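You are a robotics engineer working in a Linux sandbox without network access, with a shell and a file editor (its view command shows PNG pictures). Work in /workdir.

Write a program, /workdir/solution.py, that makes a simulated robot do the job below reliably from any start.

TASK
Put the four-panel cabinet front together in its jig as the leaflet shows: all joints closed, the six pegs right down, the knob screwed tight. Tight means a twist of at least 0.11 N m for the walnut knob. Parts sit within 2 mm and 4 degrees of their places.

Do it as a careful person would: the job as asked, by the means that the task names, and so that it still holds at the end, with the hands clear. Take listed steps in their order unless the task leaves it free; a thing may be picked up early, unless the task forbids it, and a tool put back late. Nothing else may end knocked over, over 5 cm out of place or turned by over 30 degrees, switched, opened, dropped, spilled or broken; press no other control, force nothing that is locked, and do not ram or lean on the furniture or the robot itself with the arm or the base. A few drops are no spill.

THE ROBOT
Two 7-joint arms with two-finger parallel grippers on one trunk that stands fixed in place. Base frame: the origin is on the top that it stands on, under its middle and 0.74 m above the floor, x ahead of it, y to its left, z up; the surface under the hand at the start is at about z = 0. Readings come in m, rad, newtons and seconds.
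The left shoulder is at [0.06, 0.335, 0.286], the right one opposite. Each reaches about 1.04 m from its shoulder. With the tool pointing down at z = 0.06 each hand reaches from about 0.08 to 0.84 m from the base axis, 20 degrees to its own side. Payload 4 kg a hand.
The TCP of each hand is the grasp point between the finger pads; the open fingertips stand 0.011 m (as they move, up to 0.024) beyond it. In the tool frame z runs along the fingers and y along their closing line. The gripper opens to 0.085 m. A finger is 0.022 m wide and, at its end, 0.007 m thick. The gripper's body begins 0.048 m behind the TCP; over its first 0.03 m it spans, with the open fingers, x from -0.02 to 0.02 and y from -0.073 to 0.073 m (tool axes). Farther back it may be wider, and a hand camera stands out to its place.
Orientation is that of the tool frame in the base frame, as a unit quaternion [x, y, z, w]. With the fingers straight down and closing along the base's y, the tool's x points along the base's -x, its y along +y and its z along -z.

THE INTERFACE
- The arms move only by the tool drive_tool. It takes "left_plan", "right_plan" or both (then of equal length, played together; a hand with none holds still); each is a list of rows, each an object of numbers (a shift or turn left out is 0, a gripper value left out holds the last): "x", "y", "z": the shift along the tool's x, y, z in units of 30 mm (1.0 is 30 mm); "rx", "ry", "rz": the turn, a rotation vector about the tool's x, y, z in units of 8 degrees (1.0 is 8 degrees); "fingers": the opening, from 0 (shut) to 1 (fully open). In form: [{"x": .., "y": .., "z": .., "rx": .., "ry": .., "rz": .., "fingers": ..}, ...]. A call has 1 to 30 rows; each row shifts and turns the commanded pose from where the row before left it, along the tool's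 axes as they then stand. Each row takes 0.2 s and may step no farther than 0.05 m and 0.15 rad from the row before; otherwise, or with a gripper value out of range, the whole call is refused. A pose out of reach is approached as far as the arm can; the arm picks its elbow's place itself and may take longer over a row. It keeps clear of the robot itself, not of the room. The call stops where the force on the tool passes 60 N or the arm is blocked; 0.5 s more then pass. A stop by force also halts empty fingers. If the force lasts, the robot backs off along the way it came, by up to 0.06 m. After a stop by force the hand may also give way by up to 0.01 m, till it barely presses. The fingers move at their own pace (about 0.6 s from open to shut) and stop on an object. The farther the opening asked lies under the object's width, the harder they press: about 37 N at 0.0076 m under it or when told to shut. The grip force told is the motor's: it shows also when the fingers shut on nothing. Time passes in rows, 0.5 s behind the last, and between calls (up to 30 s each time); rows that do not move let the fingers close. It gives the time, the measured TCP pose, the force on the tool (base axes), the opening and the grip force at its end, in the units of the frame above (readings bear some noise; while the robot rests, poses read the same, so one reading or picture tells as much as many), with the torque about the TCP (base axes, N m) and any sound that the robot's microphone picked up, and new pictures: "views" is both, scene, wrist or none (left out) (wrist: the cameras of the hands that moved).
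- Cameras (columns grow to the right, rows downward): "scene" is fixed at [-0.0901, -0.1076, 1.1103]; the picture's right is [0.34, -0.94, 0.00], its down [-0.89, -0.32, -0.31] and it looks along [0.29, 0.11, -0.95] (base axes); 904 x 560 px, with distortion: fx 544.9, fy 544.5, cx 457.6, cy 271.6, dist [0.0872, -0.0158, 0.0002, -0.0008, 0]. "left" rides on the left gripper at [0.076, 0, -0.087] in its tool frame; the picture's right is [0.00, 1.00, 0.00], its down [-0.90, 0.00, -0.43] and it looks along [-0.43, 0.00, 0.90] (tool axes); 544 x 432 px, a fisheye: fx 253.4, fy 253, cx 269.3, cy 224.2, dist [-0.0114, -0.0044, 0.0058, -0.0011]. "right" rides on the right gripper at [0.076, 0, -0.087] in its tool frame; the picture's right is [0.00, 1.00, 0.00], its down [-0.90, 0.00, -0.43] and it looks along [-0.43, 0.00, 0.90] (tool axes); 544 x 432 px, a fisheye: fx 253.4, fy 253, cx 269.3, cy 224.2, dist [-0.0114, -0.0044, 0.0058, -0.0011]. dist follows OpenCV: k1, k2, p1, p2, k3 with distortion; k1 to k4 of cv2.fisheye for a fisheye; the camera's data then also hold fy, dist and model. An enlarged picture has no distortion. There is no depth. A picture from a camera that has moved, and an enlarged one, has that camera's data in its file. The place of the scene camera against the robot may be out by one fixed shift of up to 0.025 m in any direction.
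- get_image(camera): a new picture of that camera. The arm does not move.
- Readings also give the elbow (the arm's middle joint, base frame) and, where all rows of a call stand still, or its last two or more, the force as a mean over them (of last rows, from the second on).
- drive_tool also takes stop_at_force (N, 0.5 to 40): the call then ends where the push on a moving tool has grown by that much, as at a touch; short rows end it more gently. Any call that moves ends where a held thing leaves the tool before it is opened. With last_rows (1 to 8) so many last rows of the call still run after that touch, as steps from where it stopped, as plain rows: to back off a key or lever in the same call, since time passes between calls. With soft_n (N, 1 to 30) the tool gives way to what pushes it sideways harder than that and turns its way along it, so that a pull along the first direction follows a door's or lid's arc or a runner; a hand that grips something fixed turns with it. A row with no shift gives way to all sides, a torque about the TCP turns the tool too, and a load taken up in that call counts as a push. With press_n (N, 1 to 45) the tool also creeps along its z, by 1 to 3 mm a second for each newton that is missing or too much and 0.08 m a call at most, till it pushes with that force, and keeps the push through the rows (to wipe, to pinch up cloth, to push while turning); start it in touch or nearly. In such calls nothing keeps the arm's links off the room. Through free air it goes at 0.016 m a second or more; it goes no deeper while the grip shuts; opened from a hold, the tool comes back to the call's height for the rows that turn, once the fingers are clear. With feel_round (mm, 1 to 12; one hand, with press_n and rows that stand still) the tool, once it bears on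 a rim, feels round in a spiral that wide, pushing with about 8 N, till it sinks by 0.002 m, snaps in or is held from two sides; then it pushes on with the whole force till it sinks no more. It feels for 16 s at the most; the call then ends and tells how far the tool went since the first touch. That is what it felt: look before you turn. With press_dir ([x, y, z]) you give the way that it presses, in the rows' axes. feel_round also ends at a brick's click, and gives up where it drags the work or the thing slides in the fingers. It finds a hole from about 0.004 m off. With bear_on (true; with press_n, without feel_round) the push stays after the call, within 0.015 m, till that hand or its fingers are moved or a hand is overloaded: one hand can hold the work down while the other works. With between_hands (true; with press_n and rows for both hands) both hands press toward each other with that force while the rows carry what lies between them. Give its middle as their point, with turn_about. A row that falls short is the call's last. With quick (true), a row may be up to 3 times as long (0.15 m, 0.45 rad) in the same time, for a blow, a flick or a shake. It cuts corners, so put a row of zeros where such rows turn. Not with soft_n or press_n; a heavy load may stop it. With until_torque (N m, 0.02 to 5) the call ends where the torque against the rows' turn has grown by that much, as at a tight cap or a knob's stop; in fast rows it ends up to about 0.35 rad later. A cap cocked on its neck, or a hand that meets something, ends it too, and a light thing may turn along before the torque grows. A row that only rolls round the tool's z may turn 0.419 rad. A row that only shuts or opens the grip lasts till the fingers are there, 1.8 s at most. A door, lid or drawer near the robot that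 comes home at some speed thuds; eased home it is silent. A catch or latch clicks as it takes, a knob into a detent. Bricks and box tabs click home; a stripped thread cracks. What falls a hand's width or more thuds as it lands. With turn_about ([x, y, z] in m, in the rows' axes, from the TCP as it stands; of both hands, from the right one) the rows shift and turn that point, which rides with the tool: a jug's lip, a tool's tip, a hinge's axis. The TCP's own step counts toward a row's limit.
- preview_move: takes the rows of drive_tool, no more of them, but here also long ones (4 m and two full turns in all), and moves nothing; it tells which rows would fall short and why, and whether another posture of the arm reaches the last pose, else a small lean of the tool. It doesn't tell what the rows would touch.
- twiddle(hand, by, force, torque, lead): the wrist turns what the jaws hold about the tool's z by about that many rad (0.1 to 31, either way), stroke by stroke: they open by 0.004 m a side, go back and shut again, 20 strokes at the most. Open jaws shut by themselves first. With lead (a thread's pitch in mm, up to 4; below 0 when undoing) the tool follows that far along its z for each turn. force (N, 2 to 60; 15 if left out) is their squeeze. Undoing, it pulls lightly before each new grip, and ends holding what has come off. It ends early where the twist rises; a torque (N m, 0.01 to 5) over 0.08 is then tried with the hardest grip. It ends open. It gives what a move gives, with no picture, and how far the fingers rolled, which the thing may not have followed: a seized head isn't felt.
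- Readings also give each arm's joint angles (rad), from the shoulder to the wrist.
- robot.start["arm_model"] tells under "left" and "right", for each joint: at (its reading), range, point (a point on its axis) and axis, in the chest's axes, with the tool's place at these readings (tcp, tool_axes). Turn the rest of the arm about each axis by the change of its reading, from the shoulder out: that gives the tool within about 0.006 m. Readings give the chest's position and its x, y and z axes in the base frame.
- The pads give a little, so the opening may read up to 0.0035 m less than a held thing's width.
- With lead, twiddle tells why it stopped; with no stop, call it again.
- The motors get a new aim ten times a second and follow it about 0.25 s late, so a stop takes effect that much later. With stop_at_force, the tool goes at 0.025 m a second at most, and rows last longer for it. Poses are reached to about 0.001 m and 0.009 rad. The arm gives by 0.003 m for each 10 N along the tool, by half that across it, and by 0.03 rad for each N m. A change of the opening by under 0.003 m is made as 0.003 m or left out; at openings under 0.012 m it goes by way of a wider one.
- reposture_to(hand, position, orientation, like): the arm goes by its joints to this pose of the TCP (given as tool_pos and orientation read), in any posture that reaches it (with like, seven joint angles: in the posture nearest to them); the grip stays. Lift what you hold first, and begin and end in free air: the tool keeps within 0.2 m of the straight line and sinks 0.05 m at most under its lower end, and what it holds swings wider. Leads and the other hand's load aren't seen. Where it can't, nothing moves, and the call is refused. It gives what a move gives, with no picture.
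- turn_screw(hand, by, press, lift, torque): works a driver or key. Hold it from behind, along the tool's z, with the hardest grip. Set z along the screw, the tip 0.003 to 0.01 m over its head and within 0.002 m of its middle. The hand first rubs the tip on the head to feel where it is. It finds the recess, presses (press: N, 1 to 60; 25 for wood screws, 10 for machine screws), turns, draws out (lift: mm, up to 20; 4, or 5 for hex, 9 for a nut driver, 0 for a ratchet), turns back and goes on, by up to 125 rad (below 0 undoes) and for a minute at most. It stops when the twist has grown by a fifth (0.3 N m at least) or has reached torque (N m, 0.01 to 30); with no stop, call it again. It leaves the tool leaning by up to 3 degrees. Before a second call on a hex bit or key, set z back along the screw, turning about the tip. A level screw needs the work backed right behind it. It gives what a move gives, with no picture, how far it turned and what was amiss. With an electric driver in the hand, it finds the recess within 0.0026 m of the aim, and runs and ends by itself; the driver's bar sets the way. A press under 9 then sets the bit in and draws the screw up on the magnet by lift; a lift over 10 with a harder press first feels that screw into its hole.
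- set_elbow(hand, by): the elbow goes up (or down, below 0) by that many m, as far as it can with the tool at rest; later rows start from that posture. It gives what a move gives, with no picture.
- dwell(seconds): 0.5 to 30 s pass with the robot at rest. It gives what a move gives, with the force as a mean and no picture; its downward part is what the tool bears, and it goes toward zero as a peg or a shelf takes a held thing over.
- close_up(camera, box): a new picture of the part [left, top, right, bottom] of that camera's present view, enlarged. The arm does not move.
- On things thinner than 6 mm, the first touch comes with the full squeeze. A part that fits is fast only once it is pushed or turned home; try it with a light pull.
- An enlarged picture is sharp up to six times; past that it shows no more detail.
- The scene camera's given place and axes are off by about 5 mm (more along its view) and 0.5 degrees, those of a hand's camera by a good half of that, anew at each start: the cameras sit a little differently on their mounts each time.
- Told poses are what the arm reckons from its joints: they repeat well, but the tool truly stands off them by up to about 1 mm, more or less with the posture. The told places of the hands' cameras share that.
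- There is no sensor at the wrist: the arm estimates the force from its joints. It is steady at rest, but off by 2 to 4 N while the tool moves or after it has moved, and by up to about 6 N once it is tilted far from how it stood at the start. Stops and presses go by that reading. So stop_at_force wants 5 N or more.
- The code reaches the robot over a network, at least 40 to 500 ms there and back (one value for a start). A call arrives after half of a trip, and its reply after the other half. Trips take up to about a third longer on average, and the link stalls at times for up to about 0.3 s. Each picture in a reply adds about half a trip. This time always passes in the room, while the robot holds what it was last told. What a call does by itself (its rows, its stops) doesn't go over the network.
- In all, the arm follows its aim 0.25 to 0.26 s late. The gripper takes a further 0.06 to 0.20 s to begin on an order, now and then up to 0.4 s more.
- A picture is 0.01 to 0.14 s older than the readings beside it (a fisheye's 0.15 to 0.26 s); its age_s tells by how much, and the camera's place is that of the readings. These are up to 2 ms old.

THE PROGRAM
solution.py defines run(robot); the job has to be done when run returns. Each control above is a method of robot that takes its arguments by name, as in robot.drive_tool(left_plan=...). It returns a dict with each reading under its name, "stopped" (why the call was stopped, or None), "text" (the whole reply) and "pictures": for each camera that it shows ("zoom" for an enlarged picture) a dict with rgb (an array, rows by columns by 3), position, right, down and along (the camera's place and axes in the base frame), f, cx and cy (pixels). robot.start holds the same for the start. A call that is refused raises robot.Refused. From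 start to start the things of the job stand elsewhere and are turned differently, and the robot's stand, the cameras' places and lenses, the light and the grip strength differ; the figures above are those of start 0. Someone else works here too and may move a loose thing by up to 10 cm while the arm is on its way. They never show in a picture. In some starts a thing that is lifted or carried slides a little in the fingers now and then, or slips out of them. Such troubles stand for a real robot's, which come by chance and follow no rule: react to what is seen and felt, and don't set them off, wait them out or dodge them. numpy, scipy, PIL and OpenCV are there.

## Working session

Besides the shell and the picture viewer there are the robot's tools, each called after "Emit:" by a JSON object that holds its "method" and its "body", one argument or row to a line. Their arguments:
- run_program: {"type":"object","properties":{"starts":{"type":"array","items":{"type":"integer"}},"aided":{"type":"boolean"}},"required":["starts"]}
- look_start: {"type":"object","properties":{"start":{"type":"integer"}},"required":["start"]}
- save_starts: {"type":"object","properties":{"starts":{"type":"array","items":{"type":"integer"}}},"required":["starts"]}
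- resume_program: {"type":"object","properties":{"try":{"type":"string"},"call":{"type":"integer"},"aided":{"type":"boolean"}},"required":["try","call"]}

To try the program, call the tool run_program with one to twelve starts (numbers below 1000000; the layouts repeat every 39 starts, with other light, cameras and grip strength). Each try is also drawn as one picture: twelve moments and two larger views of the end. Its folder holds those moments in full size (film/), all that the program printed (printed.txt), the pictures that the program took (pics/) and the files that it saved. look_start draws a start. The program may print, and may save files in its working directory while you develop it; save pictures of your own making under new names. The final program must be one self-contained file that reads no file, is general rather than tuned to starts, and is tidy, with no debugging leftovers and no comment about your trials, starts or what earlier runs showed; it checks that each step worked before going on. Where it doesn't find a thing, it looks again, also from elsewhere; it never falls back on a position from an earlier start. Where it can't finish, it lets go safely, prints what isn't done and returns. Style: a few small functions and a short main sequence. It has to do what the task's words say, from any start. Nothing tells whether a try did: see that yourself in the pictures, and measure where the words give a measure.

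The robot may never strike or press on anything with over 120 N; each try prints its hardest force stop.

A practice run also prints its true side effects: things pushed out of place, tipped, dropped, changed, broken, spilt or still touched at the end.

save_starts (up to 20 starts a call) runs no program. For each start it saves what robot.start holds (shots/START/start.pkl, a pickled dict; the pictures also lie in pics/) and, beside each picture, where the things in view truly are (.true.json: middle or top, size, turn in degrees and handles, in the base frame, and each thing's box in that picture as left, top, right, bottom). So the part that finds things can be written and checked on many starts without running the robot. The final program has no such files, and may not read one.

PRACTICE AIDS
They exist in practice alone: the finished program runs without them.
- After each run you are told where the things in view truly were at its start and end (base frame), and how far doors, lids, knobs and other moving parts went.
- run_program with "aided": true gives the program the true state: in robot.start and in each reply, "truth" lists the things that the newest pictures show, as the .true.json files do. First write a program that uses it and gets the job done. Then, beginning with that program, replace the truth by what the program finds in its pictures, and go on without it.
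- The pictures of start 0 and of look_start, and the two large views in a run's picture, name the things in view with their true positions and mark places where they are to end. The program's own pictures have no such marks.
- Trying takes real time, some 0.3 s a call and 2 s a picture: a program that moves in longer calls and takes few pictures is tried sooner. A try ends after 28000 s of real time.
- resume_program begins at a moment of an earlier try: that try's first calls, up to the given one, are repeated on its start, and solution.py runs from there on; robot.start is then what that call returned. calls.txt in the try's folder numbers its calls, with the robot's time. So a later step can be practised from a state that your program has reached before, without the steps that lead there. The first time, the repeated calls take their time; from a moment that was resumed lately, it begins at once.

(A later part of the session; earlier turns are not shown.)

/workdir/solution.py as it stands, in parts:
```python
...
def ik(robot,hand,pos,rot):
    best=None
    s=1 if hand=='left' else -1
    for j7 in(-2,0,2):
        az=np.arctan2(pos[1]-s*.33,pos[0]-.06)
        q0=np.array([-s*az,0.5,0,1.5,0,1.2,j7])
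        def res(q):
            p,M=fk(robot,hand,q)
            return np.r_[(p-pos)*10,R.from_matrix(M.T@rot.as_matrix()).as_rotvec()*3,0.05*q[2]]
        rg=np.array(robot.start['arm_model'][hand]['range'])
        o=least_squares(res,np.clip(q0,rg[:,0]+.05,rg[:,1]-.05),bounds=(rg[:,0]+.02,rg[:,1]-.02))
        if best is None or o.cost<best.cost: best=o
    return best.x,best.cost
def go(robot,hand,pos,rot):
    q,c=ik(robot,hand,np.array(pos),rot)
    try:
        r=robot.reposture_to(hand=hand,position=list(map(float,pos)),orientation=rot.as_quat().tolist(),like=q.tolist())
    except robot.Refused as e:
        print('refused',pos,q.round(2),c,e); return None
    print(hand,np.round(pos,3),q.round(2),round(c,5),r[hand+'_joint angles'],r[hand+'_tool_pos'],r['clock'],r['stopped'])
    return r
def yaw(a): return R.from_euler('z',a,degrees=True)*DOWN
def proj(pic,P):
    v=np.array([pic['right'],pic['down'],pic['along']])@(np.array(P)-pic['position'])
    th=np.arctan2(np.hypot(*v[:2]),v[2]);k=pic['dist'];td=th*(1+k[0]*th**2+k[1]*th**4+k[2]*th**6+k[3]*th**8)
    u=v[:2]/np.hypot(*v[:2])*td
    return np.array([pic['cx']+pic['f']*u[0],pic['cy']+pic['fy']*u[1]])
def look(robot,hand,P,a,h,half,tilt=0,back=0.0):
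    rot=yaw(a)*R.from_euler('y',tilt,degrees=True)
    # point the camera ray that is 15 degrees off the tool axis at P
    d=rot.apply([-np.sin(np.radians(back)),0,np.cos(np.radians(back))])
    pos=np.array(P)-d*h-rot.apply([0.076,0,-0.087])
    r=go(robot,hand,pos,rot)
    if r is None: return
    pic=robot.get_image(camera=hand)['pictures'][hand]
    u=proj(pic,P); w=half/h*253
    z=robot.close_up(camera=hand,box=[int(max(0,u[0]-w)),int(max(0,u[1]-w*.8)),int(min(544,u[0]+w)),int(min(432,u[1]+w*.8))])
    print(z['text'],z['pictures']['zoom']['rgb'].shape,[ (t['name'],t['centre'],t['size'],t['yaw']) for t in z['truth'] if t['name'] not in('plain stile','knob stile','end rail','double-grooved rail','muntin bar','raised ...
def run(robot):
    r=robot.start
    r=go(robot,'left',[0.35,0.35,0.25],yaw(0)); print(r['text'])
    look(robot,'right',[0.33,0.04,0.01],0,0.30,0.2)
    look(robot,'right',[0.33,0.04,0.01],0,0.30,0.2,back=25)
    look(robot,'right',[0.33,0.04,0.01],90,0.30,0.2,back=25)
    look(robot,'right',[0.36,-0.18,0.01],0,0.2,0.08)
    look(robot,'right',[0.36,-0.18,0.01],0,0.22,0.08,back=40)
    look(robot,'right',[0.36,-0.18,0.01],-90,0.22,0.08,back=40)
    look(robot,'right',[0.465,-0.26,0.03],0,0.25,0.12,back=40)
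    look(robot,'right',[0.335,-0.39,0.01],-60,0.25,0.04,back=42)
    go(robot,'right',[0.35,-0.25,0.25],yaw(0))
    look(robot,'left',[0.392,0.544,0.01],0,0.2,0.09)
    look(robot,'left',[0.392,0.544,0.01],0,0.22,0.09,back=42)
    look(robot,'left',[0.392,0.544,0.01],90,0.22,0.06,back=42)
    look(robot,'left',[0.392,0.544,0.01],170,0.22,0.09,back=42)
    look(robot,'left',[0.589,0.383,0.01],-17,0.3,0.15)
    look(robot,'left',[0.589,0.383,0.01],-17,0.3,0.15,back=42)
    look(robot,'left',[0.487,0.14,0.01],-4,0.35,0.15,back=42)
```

```bash
cd /workdir; head -c 3500 runs/004_start0/printed.txt; ls runs/004_start0/pics | grep png | tr '\n' ' '; cat > tmp/mont.py <<'EOF'
import sys,cv2,numpy as np
def mont(files,out,cols=3,size=None):
    ims=[cv2.imread(f) if isinstance(f,str) else f for f in files]
    if size: ims=[cv2.resize(i,(size,int(i.shape[0]*size/i.shape[1])),interpolation=cv2.INTER_AREA) for i in ims]
    h=max(i.shape[0] for i in ims);w=max(i.shape[1] for i in ims)
    rows=-(-len(ims)//cols); M=np.zeros((rows*h,cols*w,3),np.uint8)
    for k,(i,f) in enumerate(zip(ims,files)):
        y,x=k//cols*h,k%cols*w; M[y:y+i.shape[0],x:x+i.shape[1]]=i
        if isinstance(f,str): cv2.putText(M,f.split('/')[-1][:-4],(x+4,y+16),0,.5,(0,255,255),1)
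    cv2.imwrite(out,M)
if __name__=='__main__': mont(sys.argv[4:],sys.argv[1],int(sys.argv[2]),int(sys.argv[3]) or None)
EOF
Z=(runs/004_start0/pics/*zoom.png); python3 tmp/mont.py tmp/a.jpg 3 0 ${Z[@]:0:9}; python3 tmp/mont.py tmp/b.jpg 3 0 ${Z[@]:9:9}
```

```text
left [0.35 0.35 0.25] [ 0.36  0.02  0.45  2.04 -0.02  1.09 -3.03] 0.00052 [0.136, 0.026, 0.209, 2.033, -0.002, 1.082, -3.061] [0.3507, 0.3497, 0.2493] 17.1 None
clock: 17.1
left_tool_pos: [0.3507, 0.3497, 0.2493]
left_orientation: [0.003, 1.0, 0.002, 0.0]
left_force: [-2.1, -2.1, 1.2]
left_ft_torque: [0.42, -0.33, -0.04]
left_width: 0.0853
left_grasp_force: 0.0
left_joint angles: [0.136, 0.026, 0.209, 2.033, -0.002, 1.082, -3.061]
left_elbow: [0.0731, 0.334, 0.706]
right_tool_pos: [0.4343, -0.1507, 0.3203]
right_orientation: [0.0, 1.0, 0.001, -0.002]
right_force: [0.2, -0.2, 0.0]
right_ft_torque: [0.03, 0.02, 0.0]
right_width: 0.0853
right_grasp_force: 0.0
right_joint angles: [-0.044, 0.33, -0.679, 1.496, 0.204, 1.391, 2.496]
right_elbow: [0.1919, -0.3431, 0.685]
chest position: [-0.0, 0.0002, 0.2858]
chest axes: [[1.0, 0.0, 0.0], [0.0, 1.0, 0.0], [0.0, 0.0, 1.0]]
right [0.406 0.04  0.223] [ 0.82  0.53 -0.    1.41  0.    1.19  2.33] 0.0 [0.785, 0.536, -0.054, 1.414, 0.031, 1.19, 2.299] [0.4062, 0.0406, 0.2223] 20.4 None
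0.50 times; it has an f, cx and cy of its own (544, 544, 3) []
right [0.279 0.04  0.195] [ 1.03  0.4  -0.    1.74  0.    1.    2.11] 0.0 [1.03, 0.4, -0.01, 1.738, 0.009, 1.0, 2.098] [0.2789, 0.0402, 0.1955] 23.3 None
1.18 times; it has an f, cx and cy of its own (544, 544, 3) []
right [ 0.33  -0.011  0.195] [ 0.87  0.38  0.    1.77  0.    0.99 -2.44] 0.0 [0.901, 0.377, 0.045, 1.775, -0.017, 0.99, -2.414] [0.3302, -0.0107, 0.1944] 38.5 None
1.18 times; it has an f, cx and cy of its own (544, 544, 3) []
right [ 0.436 -0.18   0.123] [ 0.38  0.47 -0.    1.92  0.    0.75  2.77] 0.0 [0.335, 0.468, -0.056, 1.92, 0.037, 0.752, 2.733] [0.4361, -0.18, 0.1232] 55.7 None
1.94 times; it has an f, cx and cy of its own (544, 544, 3) []
right [ 0.295 -0.18   0.092] [ 0.56  0.34 -0.    2.35  0.    0.46  2.58] 0.0 [0.56, 0.337, -0.009, 2.349, 0.01, 0.454, 2.567] [0.294, -0.1799, 0.0915] 59.0 None
2.51 times; it has an f, cx and cy of its own (544, 544, 3) []
right [ 0.36  -0.115  0.092] [0.62 0.47 0.   2.07 0.   0.6  0.95] 0.0 [0.656, 0.473, 0.049, 2.066, -0.035, 0.606, 0.984] [0.3597, -0.1147, 0.0914] 65.7 None
2.51 times; it has an f, cx and cy of its own (544, 544, 3) []
right [ 0.38  -0.26   0.135] [ 0.21  0.31 -0.    2.14  0.    0.69  2.93] 0.0 [0.14, 0.312, -0.086, 2.142, 0.037, 0.689, 2.89] [0.3799, -0.2602, 0.1343] 73.5 None
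1.72 times; it has an f, cx and cy of its own (544, 544, 3) []
right [ 0.289 -0.311  0.109] [ 0.08  0.21 -0.    2.46  0.    0.48  2.02] 0.0 [0.063, 0.204, -0.019, 2.461, 0.01, 0.475, 2.004] [0.2891, -0.3106, 0.1093] 78.3 None
6.26 times; it has an f, cx and cy of its own (544, 544, 3) []
right [ 0.35 -0.25  0.25] [ 0.26  0.05 -0.    2.    0.    1.09  2.88] 0.0 [0.12, 0.058, -0.148, 1.998, 0.007, 1.086, 2.869] [0.3499, -0.25, 0.2501] 83.2 None
left [0.468 0.544 0.123] [-0.49  0.57  0.    1.73 -0.    0.85 -2.66] 0.0 [-0.45, 0.565, 0.056, 1.733, -0.04, 0.843, -2.615] [0.4682, 0.545, 0.1222] 86.0 None
1.63 times; it has an f, cx and cy of its own (544, 544, 3) []
left [0.321 0.544 0.086] [-0.69  0.44  0.    2.17 -0.    0.53 -2.45] 0.0 [-0.696, 0.435, -0.003, 2.176, 0.003, 0.529, -2.457] [0.3204, 0.5444, 0.0873] 89.3 None
2.12 times; it has an f, cx and cy of its own (544, 544, 3) []
left [0.392 0.473 0.086] [-0.41  0.47 -0.    2.1  -0.    0.57  1.98] 0.0 [-0.403, 0.473, 0.009, 2.098, -0.009, 0.569, 1.988] [0.3921, 0.4727, 0.0862] 104.3 None
3.48 times; it has an f, cx and cy of its own (544, 544, 3) []
left [0.462000_left.png 000_right.png 000_scene.png 004_right.png 005_zoom.png 008_right.png 009_zoom.png 012_right.png 013_zoom.png 016_right.png 017_zoom.png 019_right.png 020_zoom.png 023_right.png 024_zoom.png 027_right.png 028_zoom.png 030_right.png 032_zoom.png 036_left.png 037_zoom.png 039_left.png 040_zoom.png 043_left.png 044_zoom.png 047_left.png 048_zoom.png 051_left.png 052_zoom.png 054_left.png 055_zoom.png 058_left.png 059_zoom.png 
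```

View /workdir/tmp/a.jpg

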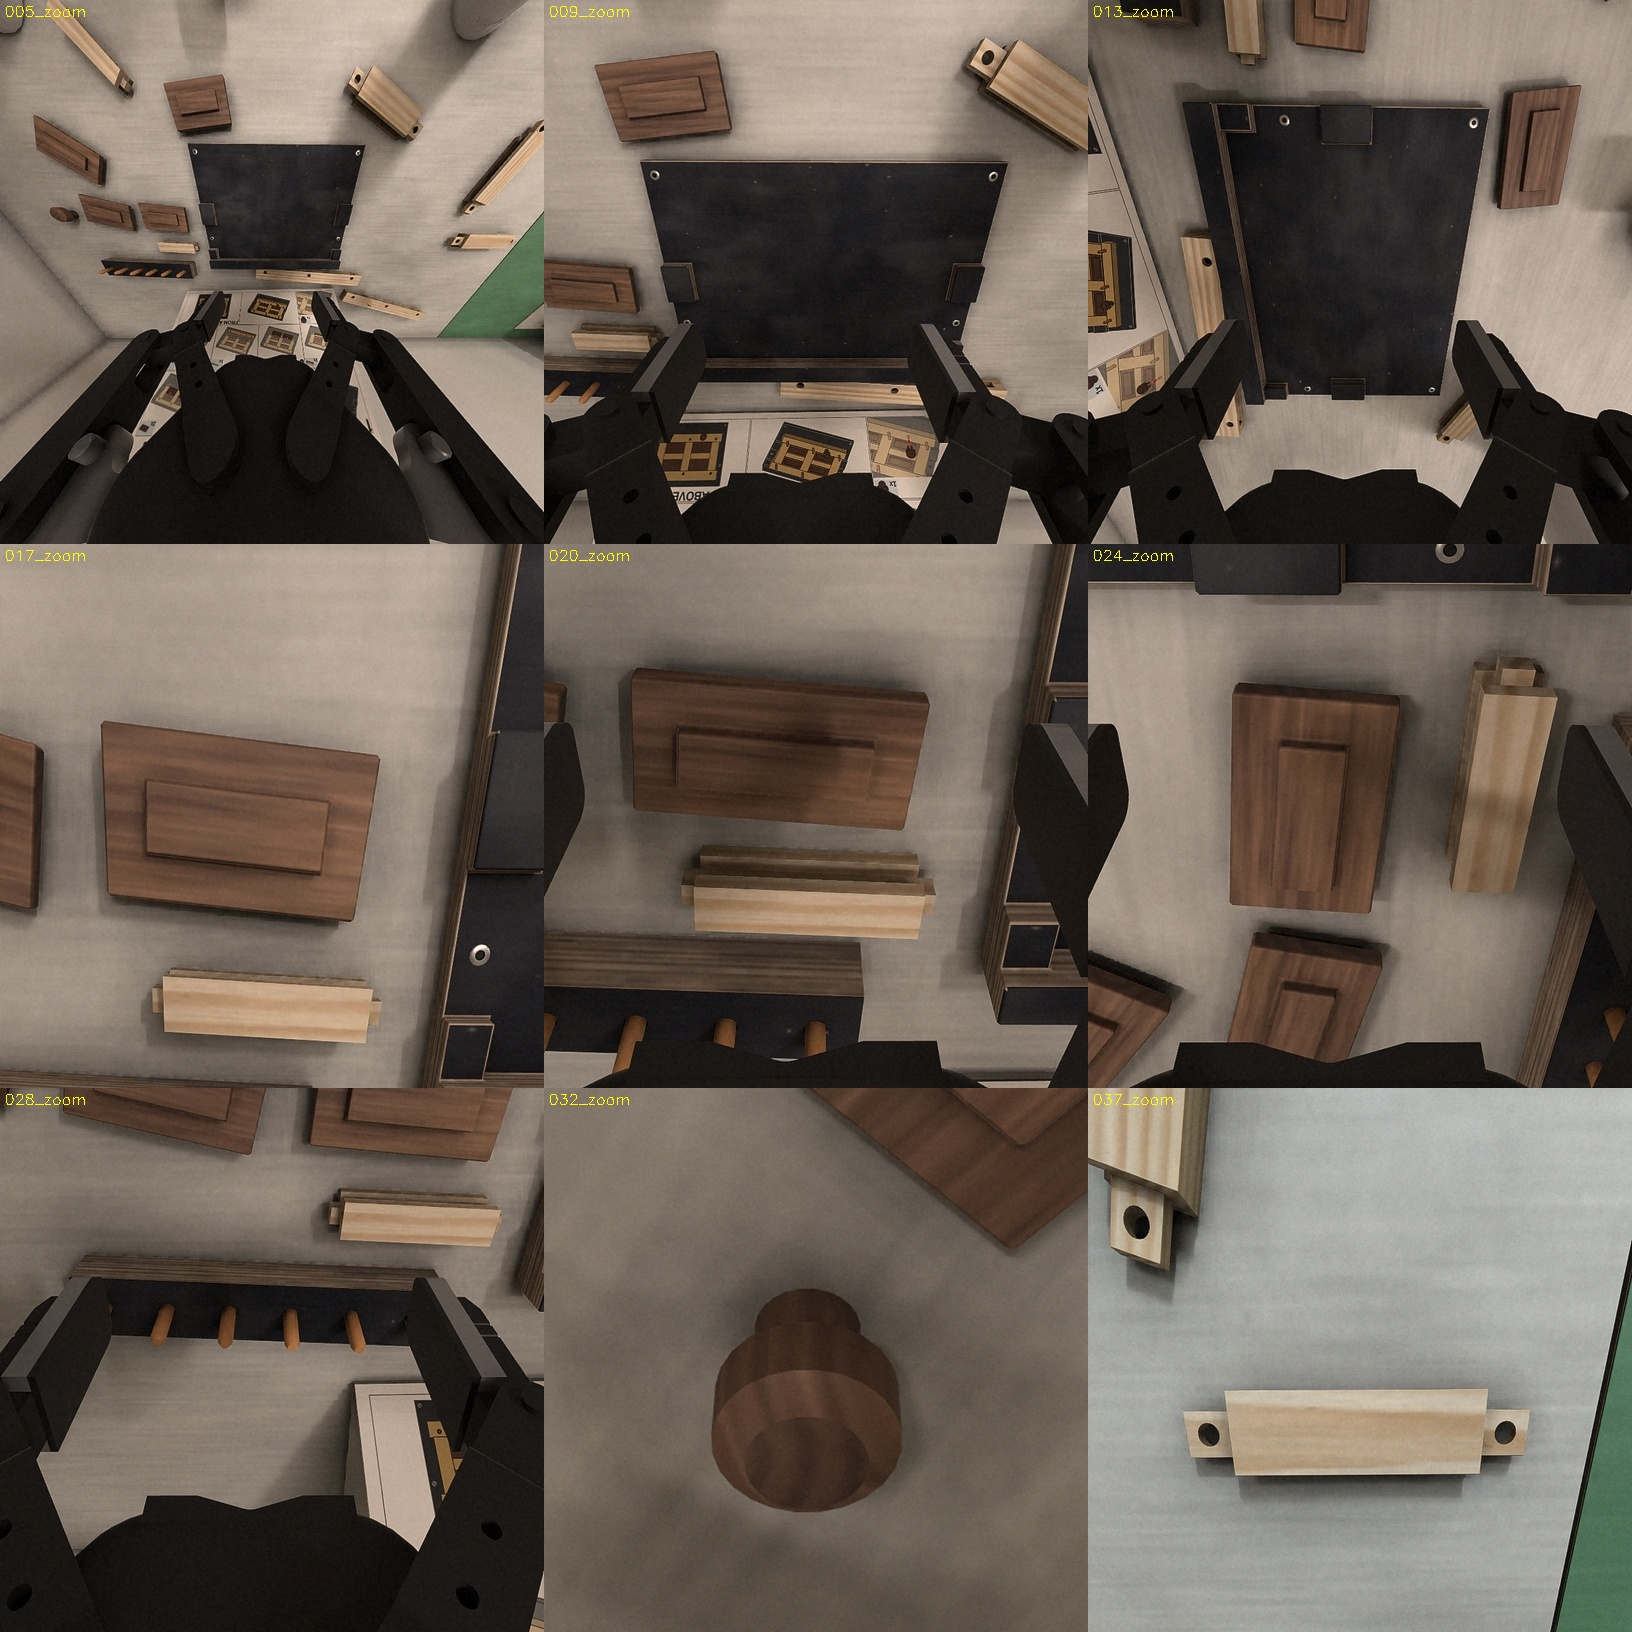

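View /workdir/tmp/b.jpg

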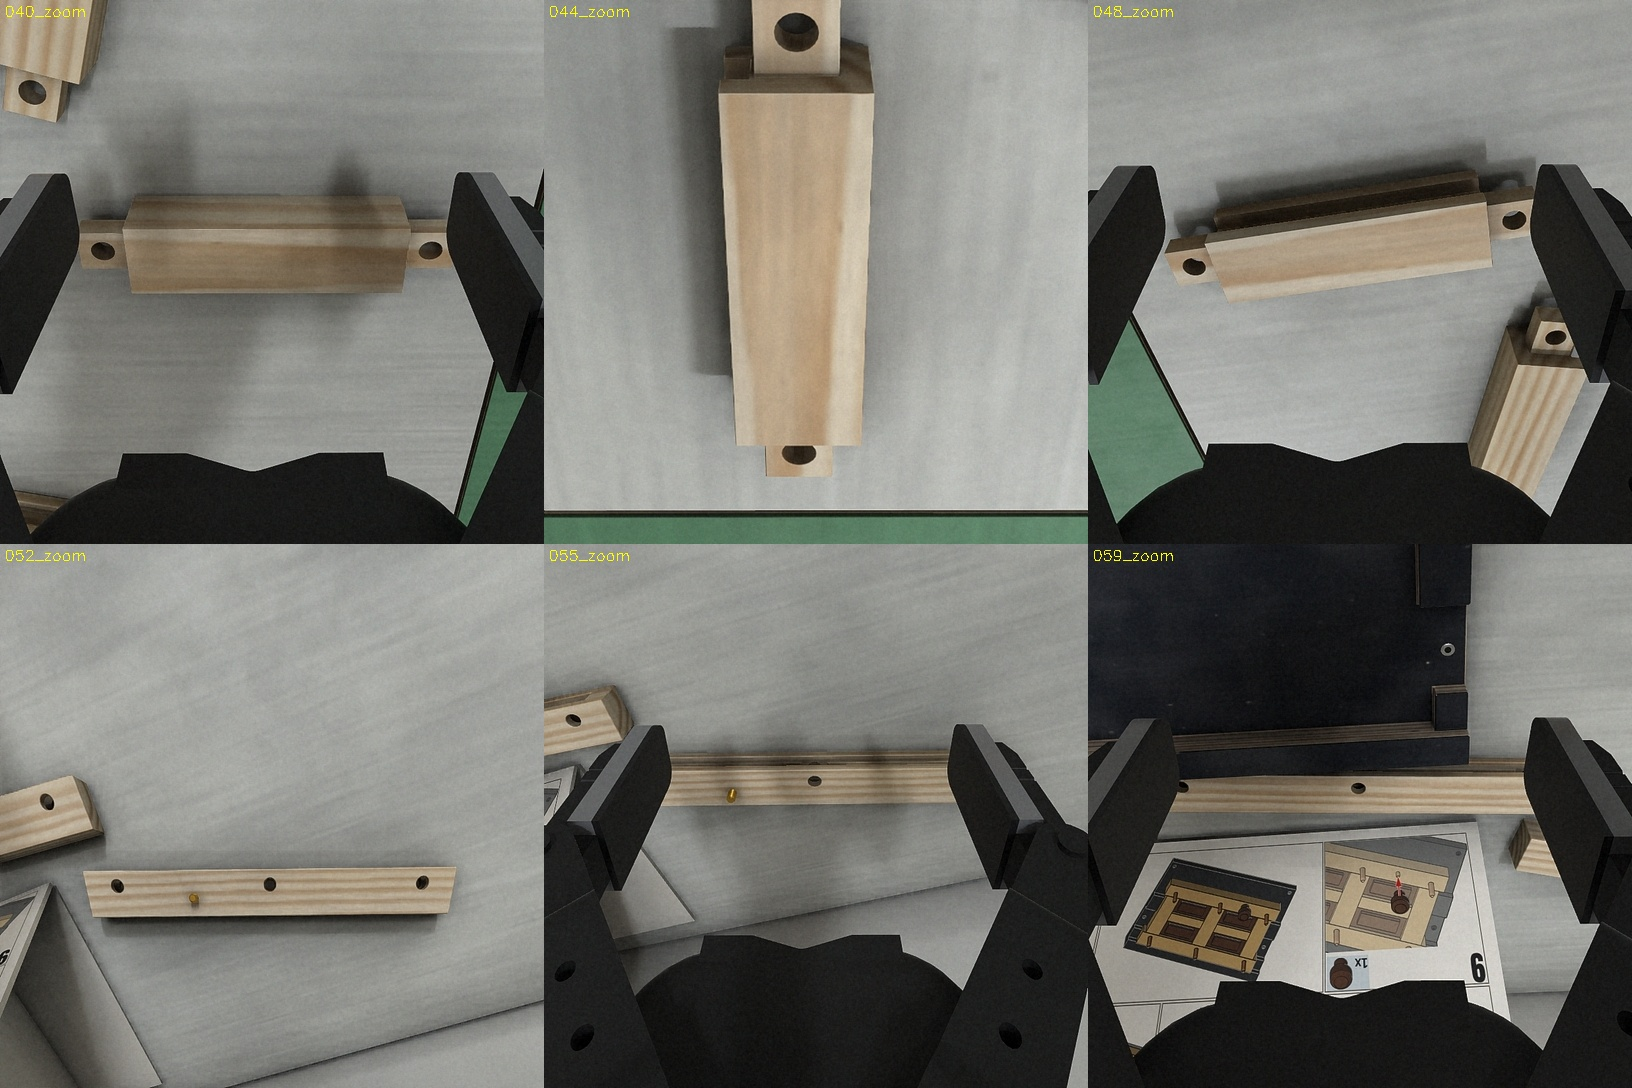

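```bash
cd /workdir; python3 - <<'EOF'
import pickle,numpy as np
from scipy.spatial.transform import Rotation as R
np.set_printoptions(precision=4,suppress=True,linewidth=150)
A=[]
for s in range(39):
    d=pickle.load(open(f'shots/{s}/start.pkl','rb'))
    for h in('left','right'):
        p=d['pictures'][h];T=R.from_quat(d[h+'_orientation']).as_matrix()
        A.append(np.r_[T.T@(p['position']-d[h+'_tool_pos']),T.T@p['right'],T.T@p['along'],p['cx'],p['cy'],p['dist']])
A=np.array(A);print(A.mean(0));print(A.std(0))
for s in (0,1,2):
    m=pickle.load(open(f'shots/{s}/start.pkl','rb'))['arm_model']['left']; P=np.array(m['point']); print(np.linalg.norm(np.diff(np.vstack([P,m['tcp']]),axis=0),axis=1))
EOF
python3 - <<'EOF'
s=open('/workdir/solution.py').read()
s=s[:s.index('def run(robot)')]
s=s.replace("    for j7 in(-2,0,2):","    for j7 in(-2,0,2):").replace("""    pic=robot.get_image(camera=hand)['pictures'][hand]
    u=proj(pic,P); w=half/h*253
    z=robot.close_up(camera=hand,box=[int(max(0,u[0]-w)),int(max(0,u[1]-w*.8)),int(min(544,u[0]+w)),int(min(432,u[1]+w*.8))])
    print(z['text'],z['pictures']['zoom']['rgb'].shape,[ (t['name'],t['centre'],t['size'],t['yaw']) for t in z['truth'] if t['name'] not in('plain stile','knob stile','end rail','double-grooved rail','muntin bar','raised panel','draw peg')])
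""","""    r=robot.dwell(seconds=0.5)
    zoom(robot,hand,r,P,half)
""")
s+='''
LOG=[]
def zoom(robot,hand,r,P,half,tag=''):
    T=R.from_quat(r[hand+'_orientation']).as_matrix()
    pic=dict(robot.start['pictures'][hand],position=r[hand+'_tool_pos']+T@[.0755,0,-.0873],right=T@[0,1,0],down=T@[-.9027,0,-.4303],along=T@[-.4303,0,.9027])
    u=proj(pic,P); w=half/np.linalg.norm(pic['position']-P)*253
    z=robot.close_up(camera=hand,box=[int(max(0,u[0]-w)),int(max(0,u[1]-w*.8)),int(min(544,u[0]+w)),int(min(432,u[1]+w*.8))])
    LOG.append(dict(hand=hand,tag=tag,P=P,pic=z['pictures']['zoom'],r={k:v for k,v in r.items() if k.startswith(hand)}))
    import pickle; pickle.dump(LOG,open('log.pkl','wb'))
def run(robot):
    J=[0.315,0.04,0.012]
    for hand,other,park in(('right','left',[0.35,0.42,0.25]),('left','right',[0.35,-0.3,0.25])):
        go(robot,other,park,yaw(-30 if other=='left' else 30))
        s=1 if hand=='right' else -1
        for a,h,back,tilt in((0,.33,12,0),(-45,.33,12,0),(-90,.33,12,0),(-135,.33,12,0),(180,.33,12,0),(135,.33,12,0),(90,.33,12,0),(90,.26,8,0),(180,.26,8,0),(180,.3,15,15),(180,.3,15,-15),(-90,.3,15,20)):
            look(robot,hand,J,a*s,h,0.17,back=back,tilt=tilt)
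    # side views
    look(robot,'left',[0.392,0.544-0.06,0.01],90,0.2,0.025,back=25,tilt=-40)
    look(robot,'left',[0.392,0.544-0.06,0.01],90,0.2,0.025,back=25,tilt=40)
    look(robot,'left',[0.589,0.383,0.01],-17,0.25,0.12,back=20,tilt=-45)
    r=robot.dwell(seconds=.5)
    for d in(-.114,0,.114): zoom(robot,'left',r,np.array([0.589,0.383,0.01])+d*np.array([np.cos(np.radians(-107)),np.sin(np.radians(-107)),0]),0.035)
'''
open('/workdir/solution.py','w').write(s)
EOF
```

```text
[  0.0763   0.      -0.0871  -0.0001   1.       0.0002  -0.4301  -0.0002   0.9028 269.3    224.2     -0.0114  -0.0044   0.0058  -0.0011]
[0.0008 0.001  0.0003 0.001  0.     0.0011 0.0008 0.001  0.0004 0.     0.     0.     0.     0.     0.    ]
[0.1284 0.2105 0.2105 0.2085 0.106  0.1674 0.1421]
[0.1284 0.2105 0.2104 0.2086 0.1059 0.1675 0.142 ]
[0.1284 0.2106 0.2104 0.2085 0.1059 0.1675 0.142 ]
```

Emit:
{"method": "run_program", "body": {
  "starts": [0]
}}

```text
start 0: the program ran to its end; ended at 203 s after 87 calls; force stops 0; side effects: none; picture: runs/005_start0/film.png
truly, at the start (base frame, m): plain stile middle [0.487, 0.14, 0.01], turned -94.0 degrees; knob stile middle [0.589, 0.383, 0.014], turned -107.0 degrees; end rail middle [0.263, 0.485, 0.01], turned -107.0 degrees; double-grooved rail middle [0.178, 0.229, 0.01], turned 155.0 degrees; end rail middle [0.392, 0.544, 0.01], turned 0.0 degrees; muntin bar middle [0.409, -0.178, 0.01], turned -93.0 degrees; raised panel middle [0.346, -0.189, 0.01], turned -95.0 degrees; raised panel middle [0.178, -0.073, 0.01], turned -84.0 degrees; muntin bar middle [0.126, -0.21, 0.01], turned -138.0 degrees; raised panel middle [0.337, -0.306, 0.01], turned -103.0 degrees; raised panel middle [0.238, -0.32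, 0.01], turned -123.0 degrees; draw peg middle [0.468, -0.175, 0.029], turned -93.0 degrees; draw peg middle [0.467, -0.21, 0.029], turned -93.0 degrees; draw peg middle [0.465, -0.245, 0.029], turned -93.0 degrees; draw peg middle [0.463, -0.28, 0.029], turned -93.0 degrees; draw peg middle [0.462, -0.315, 0.029], turned -93.0 degrees
truly, at the end (base frame, m): plain stile middle [0.487, 0.14, 0.01], turned -94.0 degrees; knob stile middle [0.589, 0.383, 0.014], turned -107.0 degrees; end rail middle [0.263, 0.485, 0.01], turned -107.0 degrees; double-grooved rail middle [0.178, 0.229, 0.01], turned 155.0 degrees; end rail middle [0.392, 0.544, 0.01], turned 0.0 degrees; muntin bar middle [0.409, -0.178, 0.01], turned -93.0 degrees; raised panel middle [0.346, -0.189, 0.01], turned -95.0 degrees; raised panel middle [0.178, -0.073, 0.01], turned -84.0 degrees; muntin bar middle [0.126, -0.21, 0.01], turned -138.0 degrees; raised panel middle [0.337, -0.306, 0.01], turned -103.0 degrees; raised panel middle [0.238, -0.32, 0.01], turned -123.0 degrees; draw peg middle [0.468, -0.175, 0.029], turned -93.0 degrees; draw peg middle [0.467, -0.21, 0.029], turned -93.0 degrees; draw peg middle [0.465, -0.245, 0.029], turned -93.0 degrees; draw peg middle [0.463, -0.28, 0.029], turned -93.0 degrees; draw peg middle [0.462, -0.315, 0.029], turned -93.0 degrees
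0.    1.08 -2.72] 0.0 [0.265, 0.026, 0.173, 2.032, -0.005, 1.082, -2.707] [0.3494, -0.2999, 0.2495] 93.5 None
left [0.322 0.04  0.248] [ 0.83  0.26 -0.    1.76 -0.    1.13  2.31] 0.0 [0.843, 0.26, 0.009, 1.756, 0.003, 1.127, 2.3] [0.3224, 0.0397, 0.2477] 107.8 None
left [0.32  0.045 0.248] [ 0.83  0.25  0.    1.77 -0.    1.12  1.53] 0.0 [0.831, 0.246, 0.002, 1.775, 0.003, 1.121, 1.524] [0.3201, 0.0455, 0.2478] 113.2 None
left [0.315 0.047 0.248] [ 0.83  0.24 -0.    1.79 -0.    1.12  0.74] 0.0 [0.824, 0.237, -0.012, 1.785, 0.005, 1.121, 0.731] [0.3152, 0.0474, 0.2476] 118.5 None
left [0.31  0.045 0.248] [ 0.85  0.23 -0.    1.79 -0.    1.12 -0.06] 0.0 [0.866, 0.234, 0.024, 1.791, -0.009, 1.122, -0.047] [0.31, 0.0453, 0.248] 123.8 None
left [0.308 0.04  0.248] [ 0.86  0.24 -0.    1.79 -0.    1.12 -0.86] 0.0 [0.876, 0.236, 0.021, 1.789, -0.007, 1.117, -0.853] [0.3072, 0.0401, 0.2474] 129.1 None
left [0.31  0.035 0.248] [ 0.87  0.25 -0.    1.77 -0.    1.12 -1.65] 0.0 [0.89, 0.246, 0.033, 1.775, -0.01, 1.119, -1.644] [0.3095, 0.0351, 0.2477] 134.4 None
left [0.315 0.033 0.248] [ 0.86  0.26  0.    1.76 -0.    1.13 -2.43] 0.0 [0.86, 0.257, 0.0, 1.759, 0.003, 1.122, -2.435] [0.3147, 0.0327, 0.2477] 139.9 None
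left [0.315 0.    0.182] [ 0.91  0.39  0.    1.8  -0.    0.95 -2.48] 0.0 [0.908, 0.393, -0.007, 1.801, 0.007, 0.948, -2.489] [0.3146, -0.0001, 0.1822] 143.4 None
left [0.275 0.04  0.182] [ 0.93  0.28  0.    1.97 -0.    0.89 -0.93] 0.0 [0.92, 0.283, -0.01, 1.969, 0.002, 0.89, -0.932] [0.2754, 0.0402, 0.1823] 150.9 None
left [0.264 0.04  0.208] [ 1.16  0.16 -0.    2.07  0.33  0.83 -1.38] 0.0 [1.171, 0.161, 0.007, 2.075, 0.328, 0.826, -1.377] [0.2638, 0.0399, 0.2081] 155.1 None
left [0.369 0.04  0.207] [ 0.64  0.51  0.    1.54 -0.16  1.3  -0.58] 0.0 [0.628, 0.513, -0.014, 1.541, -0.154, 1.3, -0.583] [0.3687, 0.0398, 0.2076] 160.4 None
left [0.315 0.108 0.203] [ 0.42  0.11 -0.    2.19 -0.48  0.75  1.48] 0.0 [0.353, 0.115, -0.073, 2.19, -0.469, 0.747, 1.473] [0.3152, 0.1082, 0.2029] 169.4 None
left [0.392 0.417 0.077] [ 0.32  0.67 -0.    2.18  0.98  0.83  0.37] 0.0 [0.321, 0.672, -0.002, 2.18, 0.969, 0.831, 0.379] [0.3918, 0.4164, 0.0768] 176.6 None
left [0.392 0.538 0.088] [-0.89  0.86 -0.    1.57 -0.43  1.32  2.7 ] 0.0 [-0.897, 0.859, -0.016, 1.562, -0.421, 1.318, 2.683] [0.3924, 0.538, 0.0873] 186.4 None
left [0.483 0.416 0.108] [-0.61  0.57 -0.    2.47 -2.14  0.73 -0.12] 0.0 [-0.59, 0.571, 0.033, 2.466, -2.128, 0.74, -0.138] [0.4825, 0.4158, 0.1078] 197.6 None
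```

```bash
cd /workdir; ls runs; ls runs/005_start0; Z=(runs/005_start0/pics/*zoom.png); echo ${#Z[@]}; python3 tmp/mont.py tmp/a.jpg 6 272 ${Z[@]:0:24}; python3 tmp/mont.py tmp/b.jpg 3 0 ${Z[@]:24:9}
```

```text
003_start0
004_start0
005_start0
calls.txt
film
film.png
log.pkl
pics
printed.txt
solution.py
30
```

View /workdir/tmp/a.jpg

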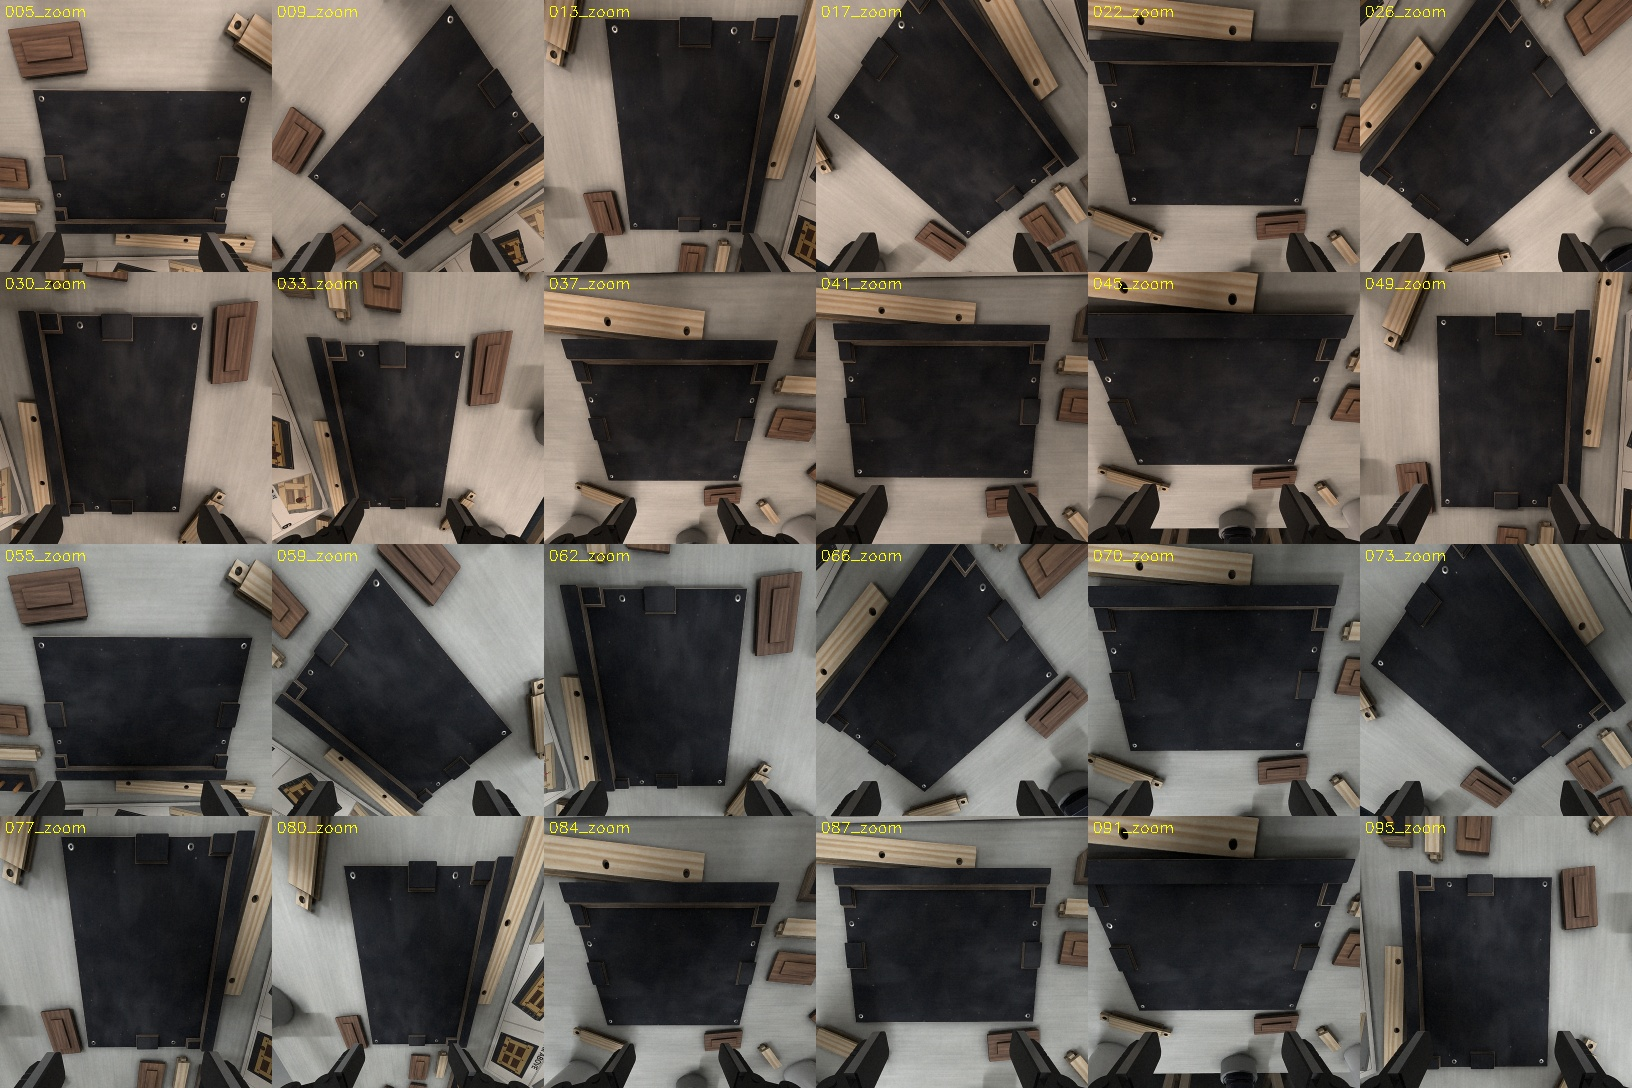

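View /workdir/tmp/b.jpg

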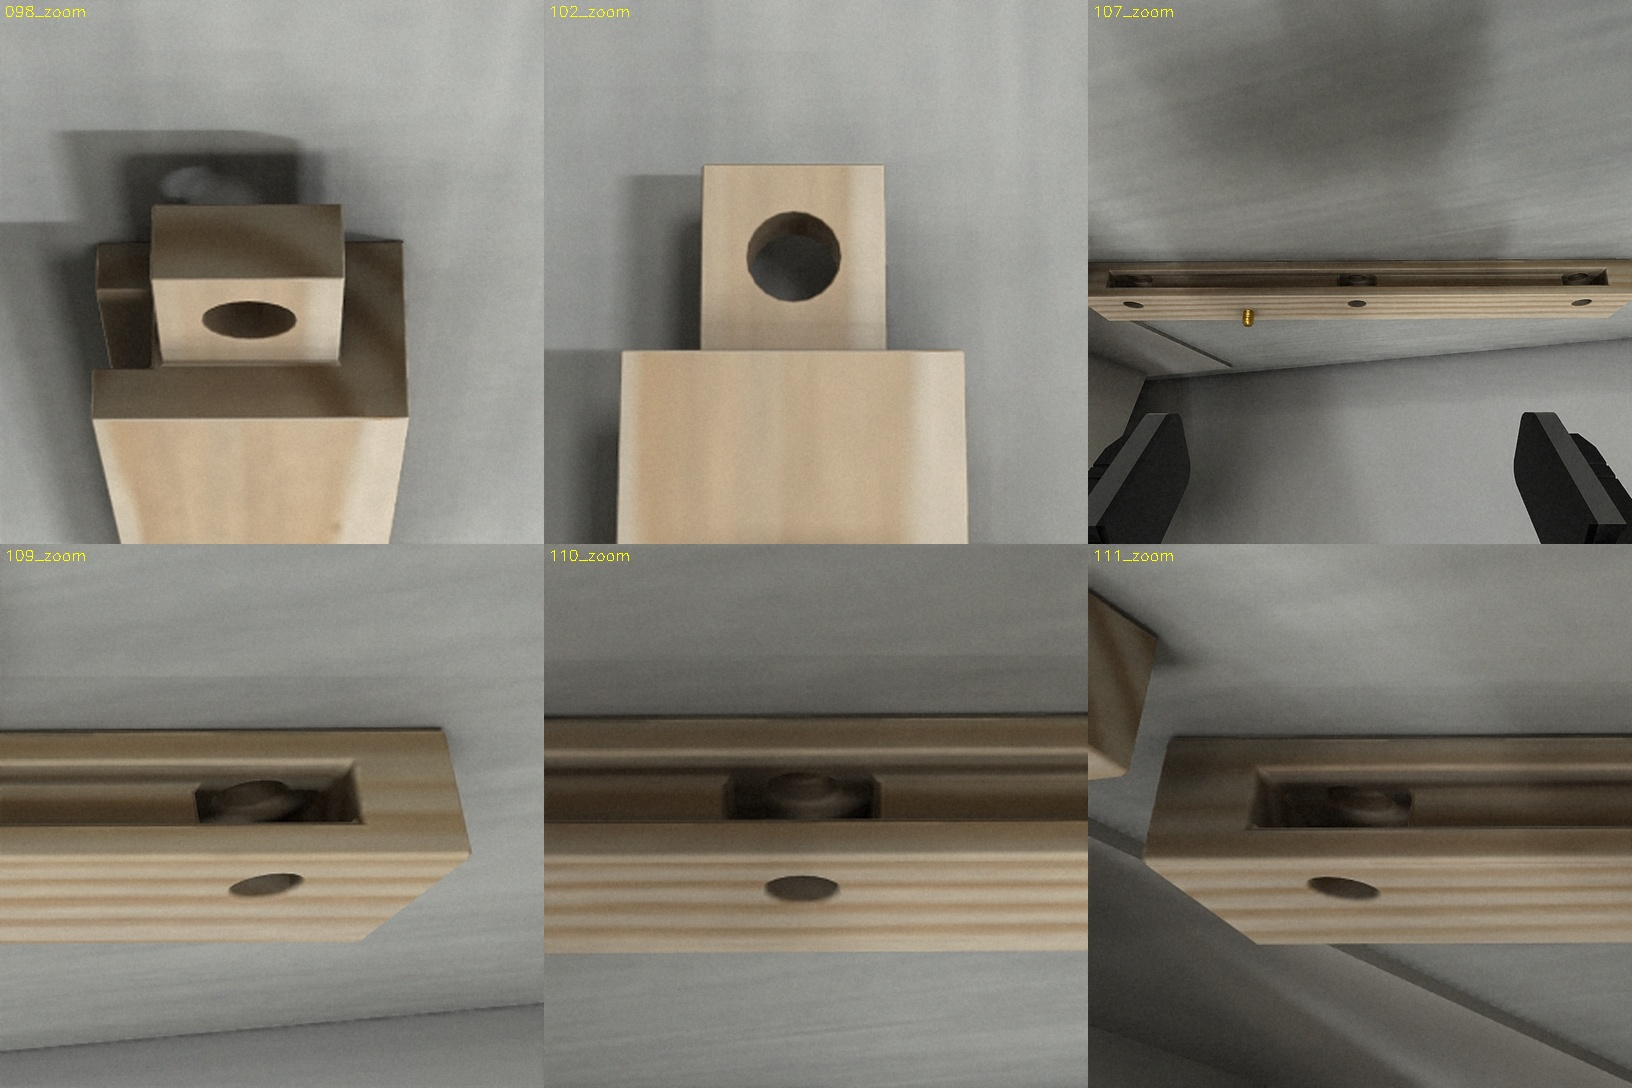

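```bash
cd /workdir; cat > tmp/ba.py <<'EOF'
import pickle,numpy as np,cv2
from scipy.spatial.transform import Rotation as R
from scipy.optimize import least_squares
np.set_printoptions(precision=3,suppress=True,linewidth=170)
L=pickle.load(open('runs/005_start0/log.pkl','rb'))
def axes(p): return np.array([p['right'],p['down'],p['along']])
def proj(p,P,c=np.zeros(6)):
    v=(np.atleast_2d(P)-p['position'])@axes(p).T
    v=(v-c[:3])@R.from_rotvec(c[3:]).as_matrix()
    return v[:,:2]/v[:,2:]*p['f']+[p['cx'],p['cy']]
def ortho(p,c,centre,yaw,half,res,z):
    xs=np.arange(-half[0],half[0]+1e-9,res);ys=np.arange(-half[1],half[1]+1e-9,res)
    X,Y=np.meshgrid(xs,ys);ca,sa=np.cos(yaw),np.sin(yaw)
    P=np.c_[(centre[0]+ca*X-sa*Y).ravel(),(centre[1]+sa*X+ca*Y).ravel(),np.full(X.size,z)]
    u=proj(p,P,c).astype(np.float32).reshape(*X.shape,2)
    return cv2.remap(p['rgb'],u[...,0],u[...,1],cv2.INTER_CUBIC)
def unproj(p,u,z,c=np.zeros(6)):
    u=np.atleast_2d(u);d=np.c_[(u-[p['cx'],p['cy']])/p['f'],np.ones(len(u))]@R.from_rotvec(c[3:]).as_matrix().T@axes(p)
    o=p['position']+c[:3]@axes(p); return o+d*((z-o[2])/d[:,2:])
if __name__=='__main__':
    S0=unproj(L[0]['pic'],np.array([[41,98],[243,99],[58,195],[224,195]])*2,0.012); print(S0)
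    obs=[]
    for i,e in enumerate(L[:24]):
        for k,s in enumerate(S0):
            o=ortho(e['pic'],np.zeros(6),s,0,(.012,.012),.00025,.012).astype(np.float32).mean(2)
            yy,xx=np.mgrid[-24:25,-24:25]*.25;r=np.hypot(xx,yy)
            T=cv2.GaussianBlur(((r<3.6)&(r>1.6)).astype(np.float32),(0,0),2)
            m=cv2.matchTemplate(o,T,cv2.TM_CCOEFF_NORMED);_,v,_,(x,y)=cv2.minMaxLoc(m)
            if v<.6 or not(0<x<m.shape[1]-1 and 0<y<m.shape[0]-1): continue
            dx=(m[y,x+1]-m[y,x-1])/2/(2*m[y,x]-m[y,x+1]-m[y,x-1]);dy=(m[y+1,x]-m[y-1,x])/2/(2*m[y,x]-m[y+1,x]-m[y-1,x])
            P=s+[(x+dx-24)*.00025,(y+dy-24)*.00025,0]
            obs.append((i,k,proj(e['pic'],P)[0]))
    print(len(obs))
    out={}
    for hand in('right','left'):
        ob=[o for o in obs if L[o[0]]['hand']==hand]
        def res(x):
            S=x[6:].reshape(4,3)
            return np.concatenate([(proj(L[i]['pic'],S[k],x[:6])[0]-u)*np.linalg.norm(S[k]-L[i]['pic']['position'])/L[i]['pic']['f']*1000 for i,k,u in ob])
        o=least_squares(res,np.r_[np.zeros(6),S0.ravel()],loss='soft_l1',f_scale=.3)
        S=o.x[6:].reshape(4,3);print(hand,o.x[:3]*1000,np.degrees(o.x[3:6]),'rms',o.fun.std());print(S*1000)
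        print([round(np.linalg.norm(S[a]-S[b])*1000,2) for a,b in((0,1),(2,3),(0,2),(1,3))])
        r=o.fun.reshape(-1,2)
        for i in sorted(set(a[0] for a in ob)): print(i,r[[a[0]==i for a in ob]].round(2).ravel())
        out[hand]=(o.x[:6],S)
    pickle.dump(out,open('tmp/cal0.pkl','wb'))
EOF
python3 tmp/ba.py
```

```text
[[ 0.233 -0.099  0.012]
 [ 0.235  0.193  0.012]
 [ 0.385 -0.101  0.012]
 [ 0.386  0.194  0.012]]
25
right [ 4.163  2.411 -4.797] [-0.065 -0.178  0.924] rms 0.04704373022523796
[[231.325 -94.531  13.159]
 [237.902 201.105  13.244]
 [384.953 -97.727  13.346]
 [391.831 197.875  11.983]]
[np.float64(295.71), np.float64(295.69), np.float64(153.66), np.float64(153.97)]
0 [ 0.01 -0.03 -0.07  0.06  0.03 -0.06  0.02  0.02]
1 [ 0.01  0.04  0.01 -0.06 -0.02  0.05  0.02 -0.1 ]
2 [-0.03 -0.    0.09  0.09]
7 [-0.03  0.01]
11 [-0.04 -0.  ]
left [  2.85   14.853 -32.199] [ 0.091  0.252 -0.39 ] rms 0.03995875117218806
[[238.342 -95.407  48.322]
 [235.142 198.27   47.573]
 [391.225 -94.128  47.792]
 [388.194 200.009  46.956]]
[np.float64(293.7), np.float64(294.15), np.float64(152.89), np.float64(153.06)]
12 [-0.07  0.04  0.06 -0.    0.04  0.02]
13 [-0.02 -0.06]
17 [-0.09  0.  ]
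18 [-0.02 -0.01  0.07  0.04 -0.03  0.05  0.02 -0.  ]
19 [ 0.05 -0.03 -0.03 -0.02  0.03 -0.05 -0.02  0.02]
```

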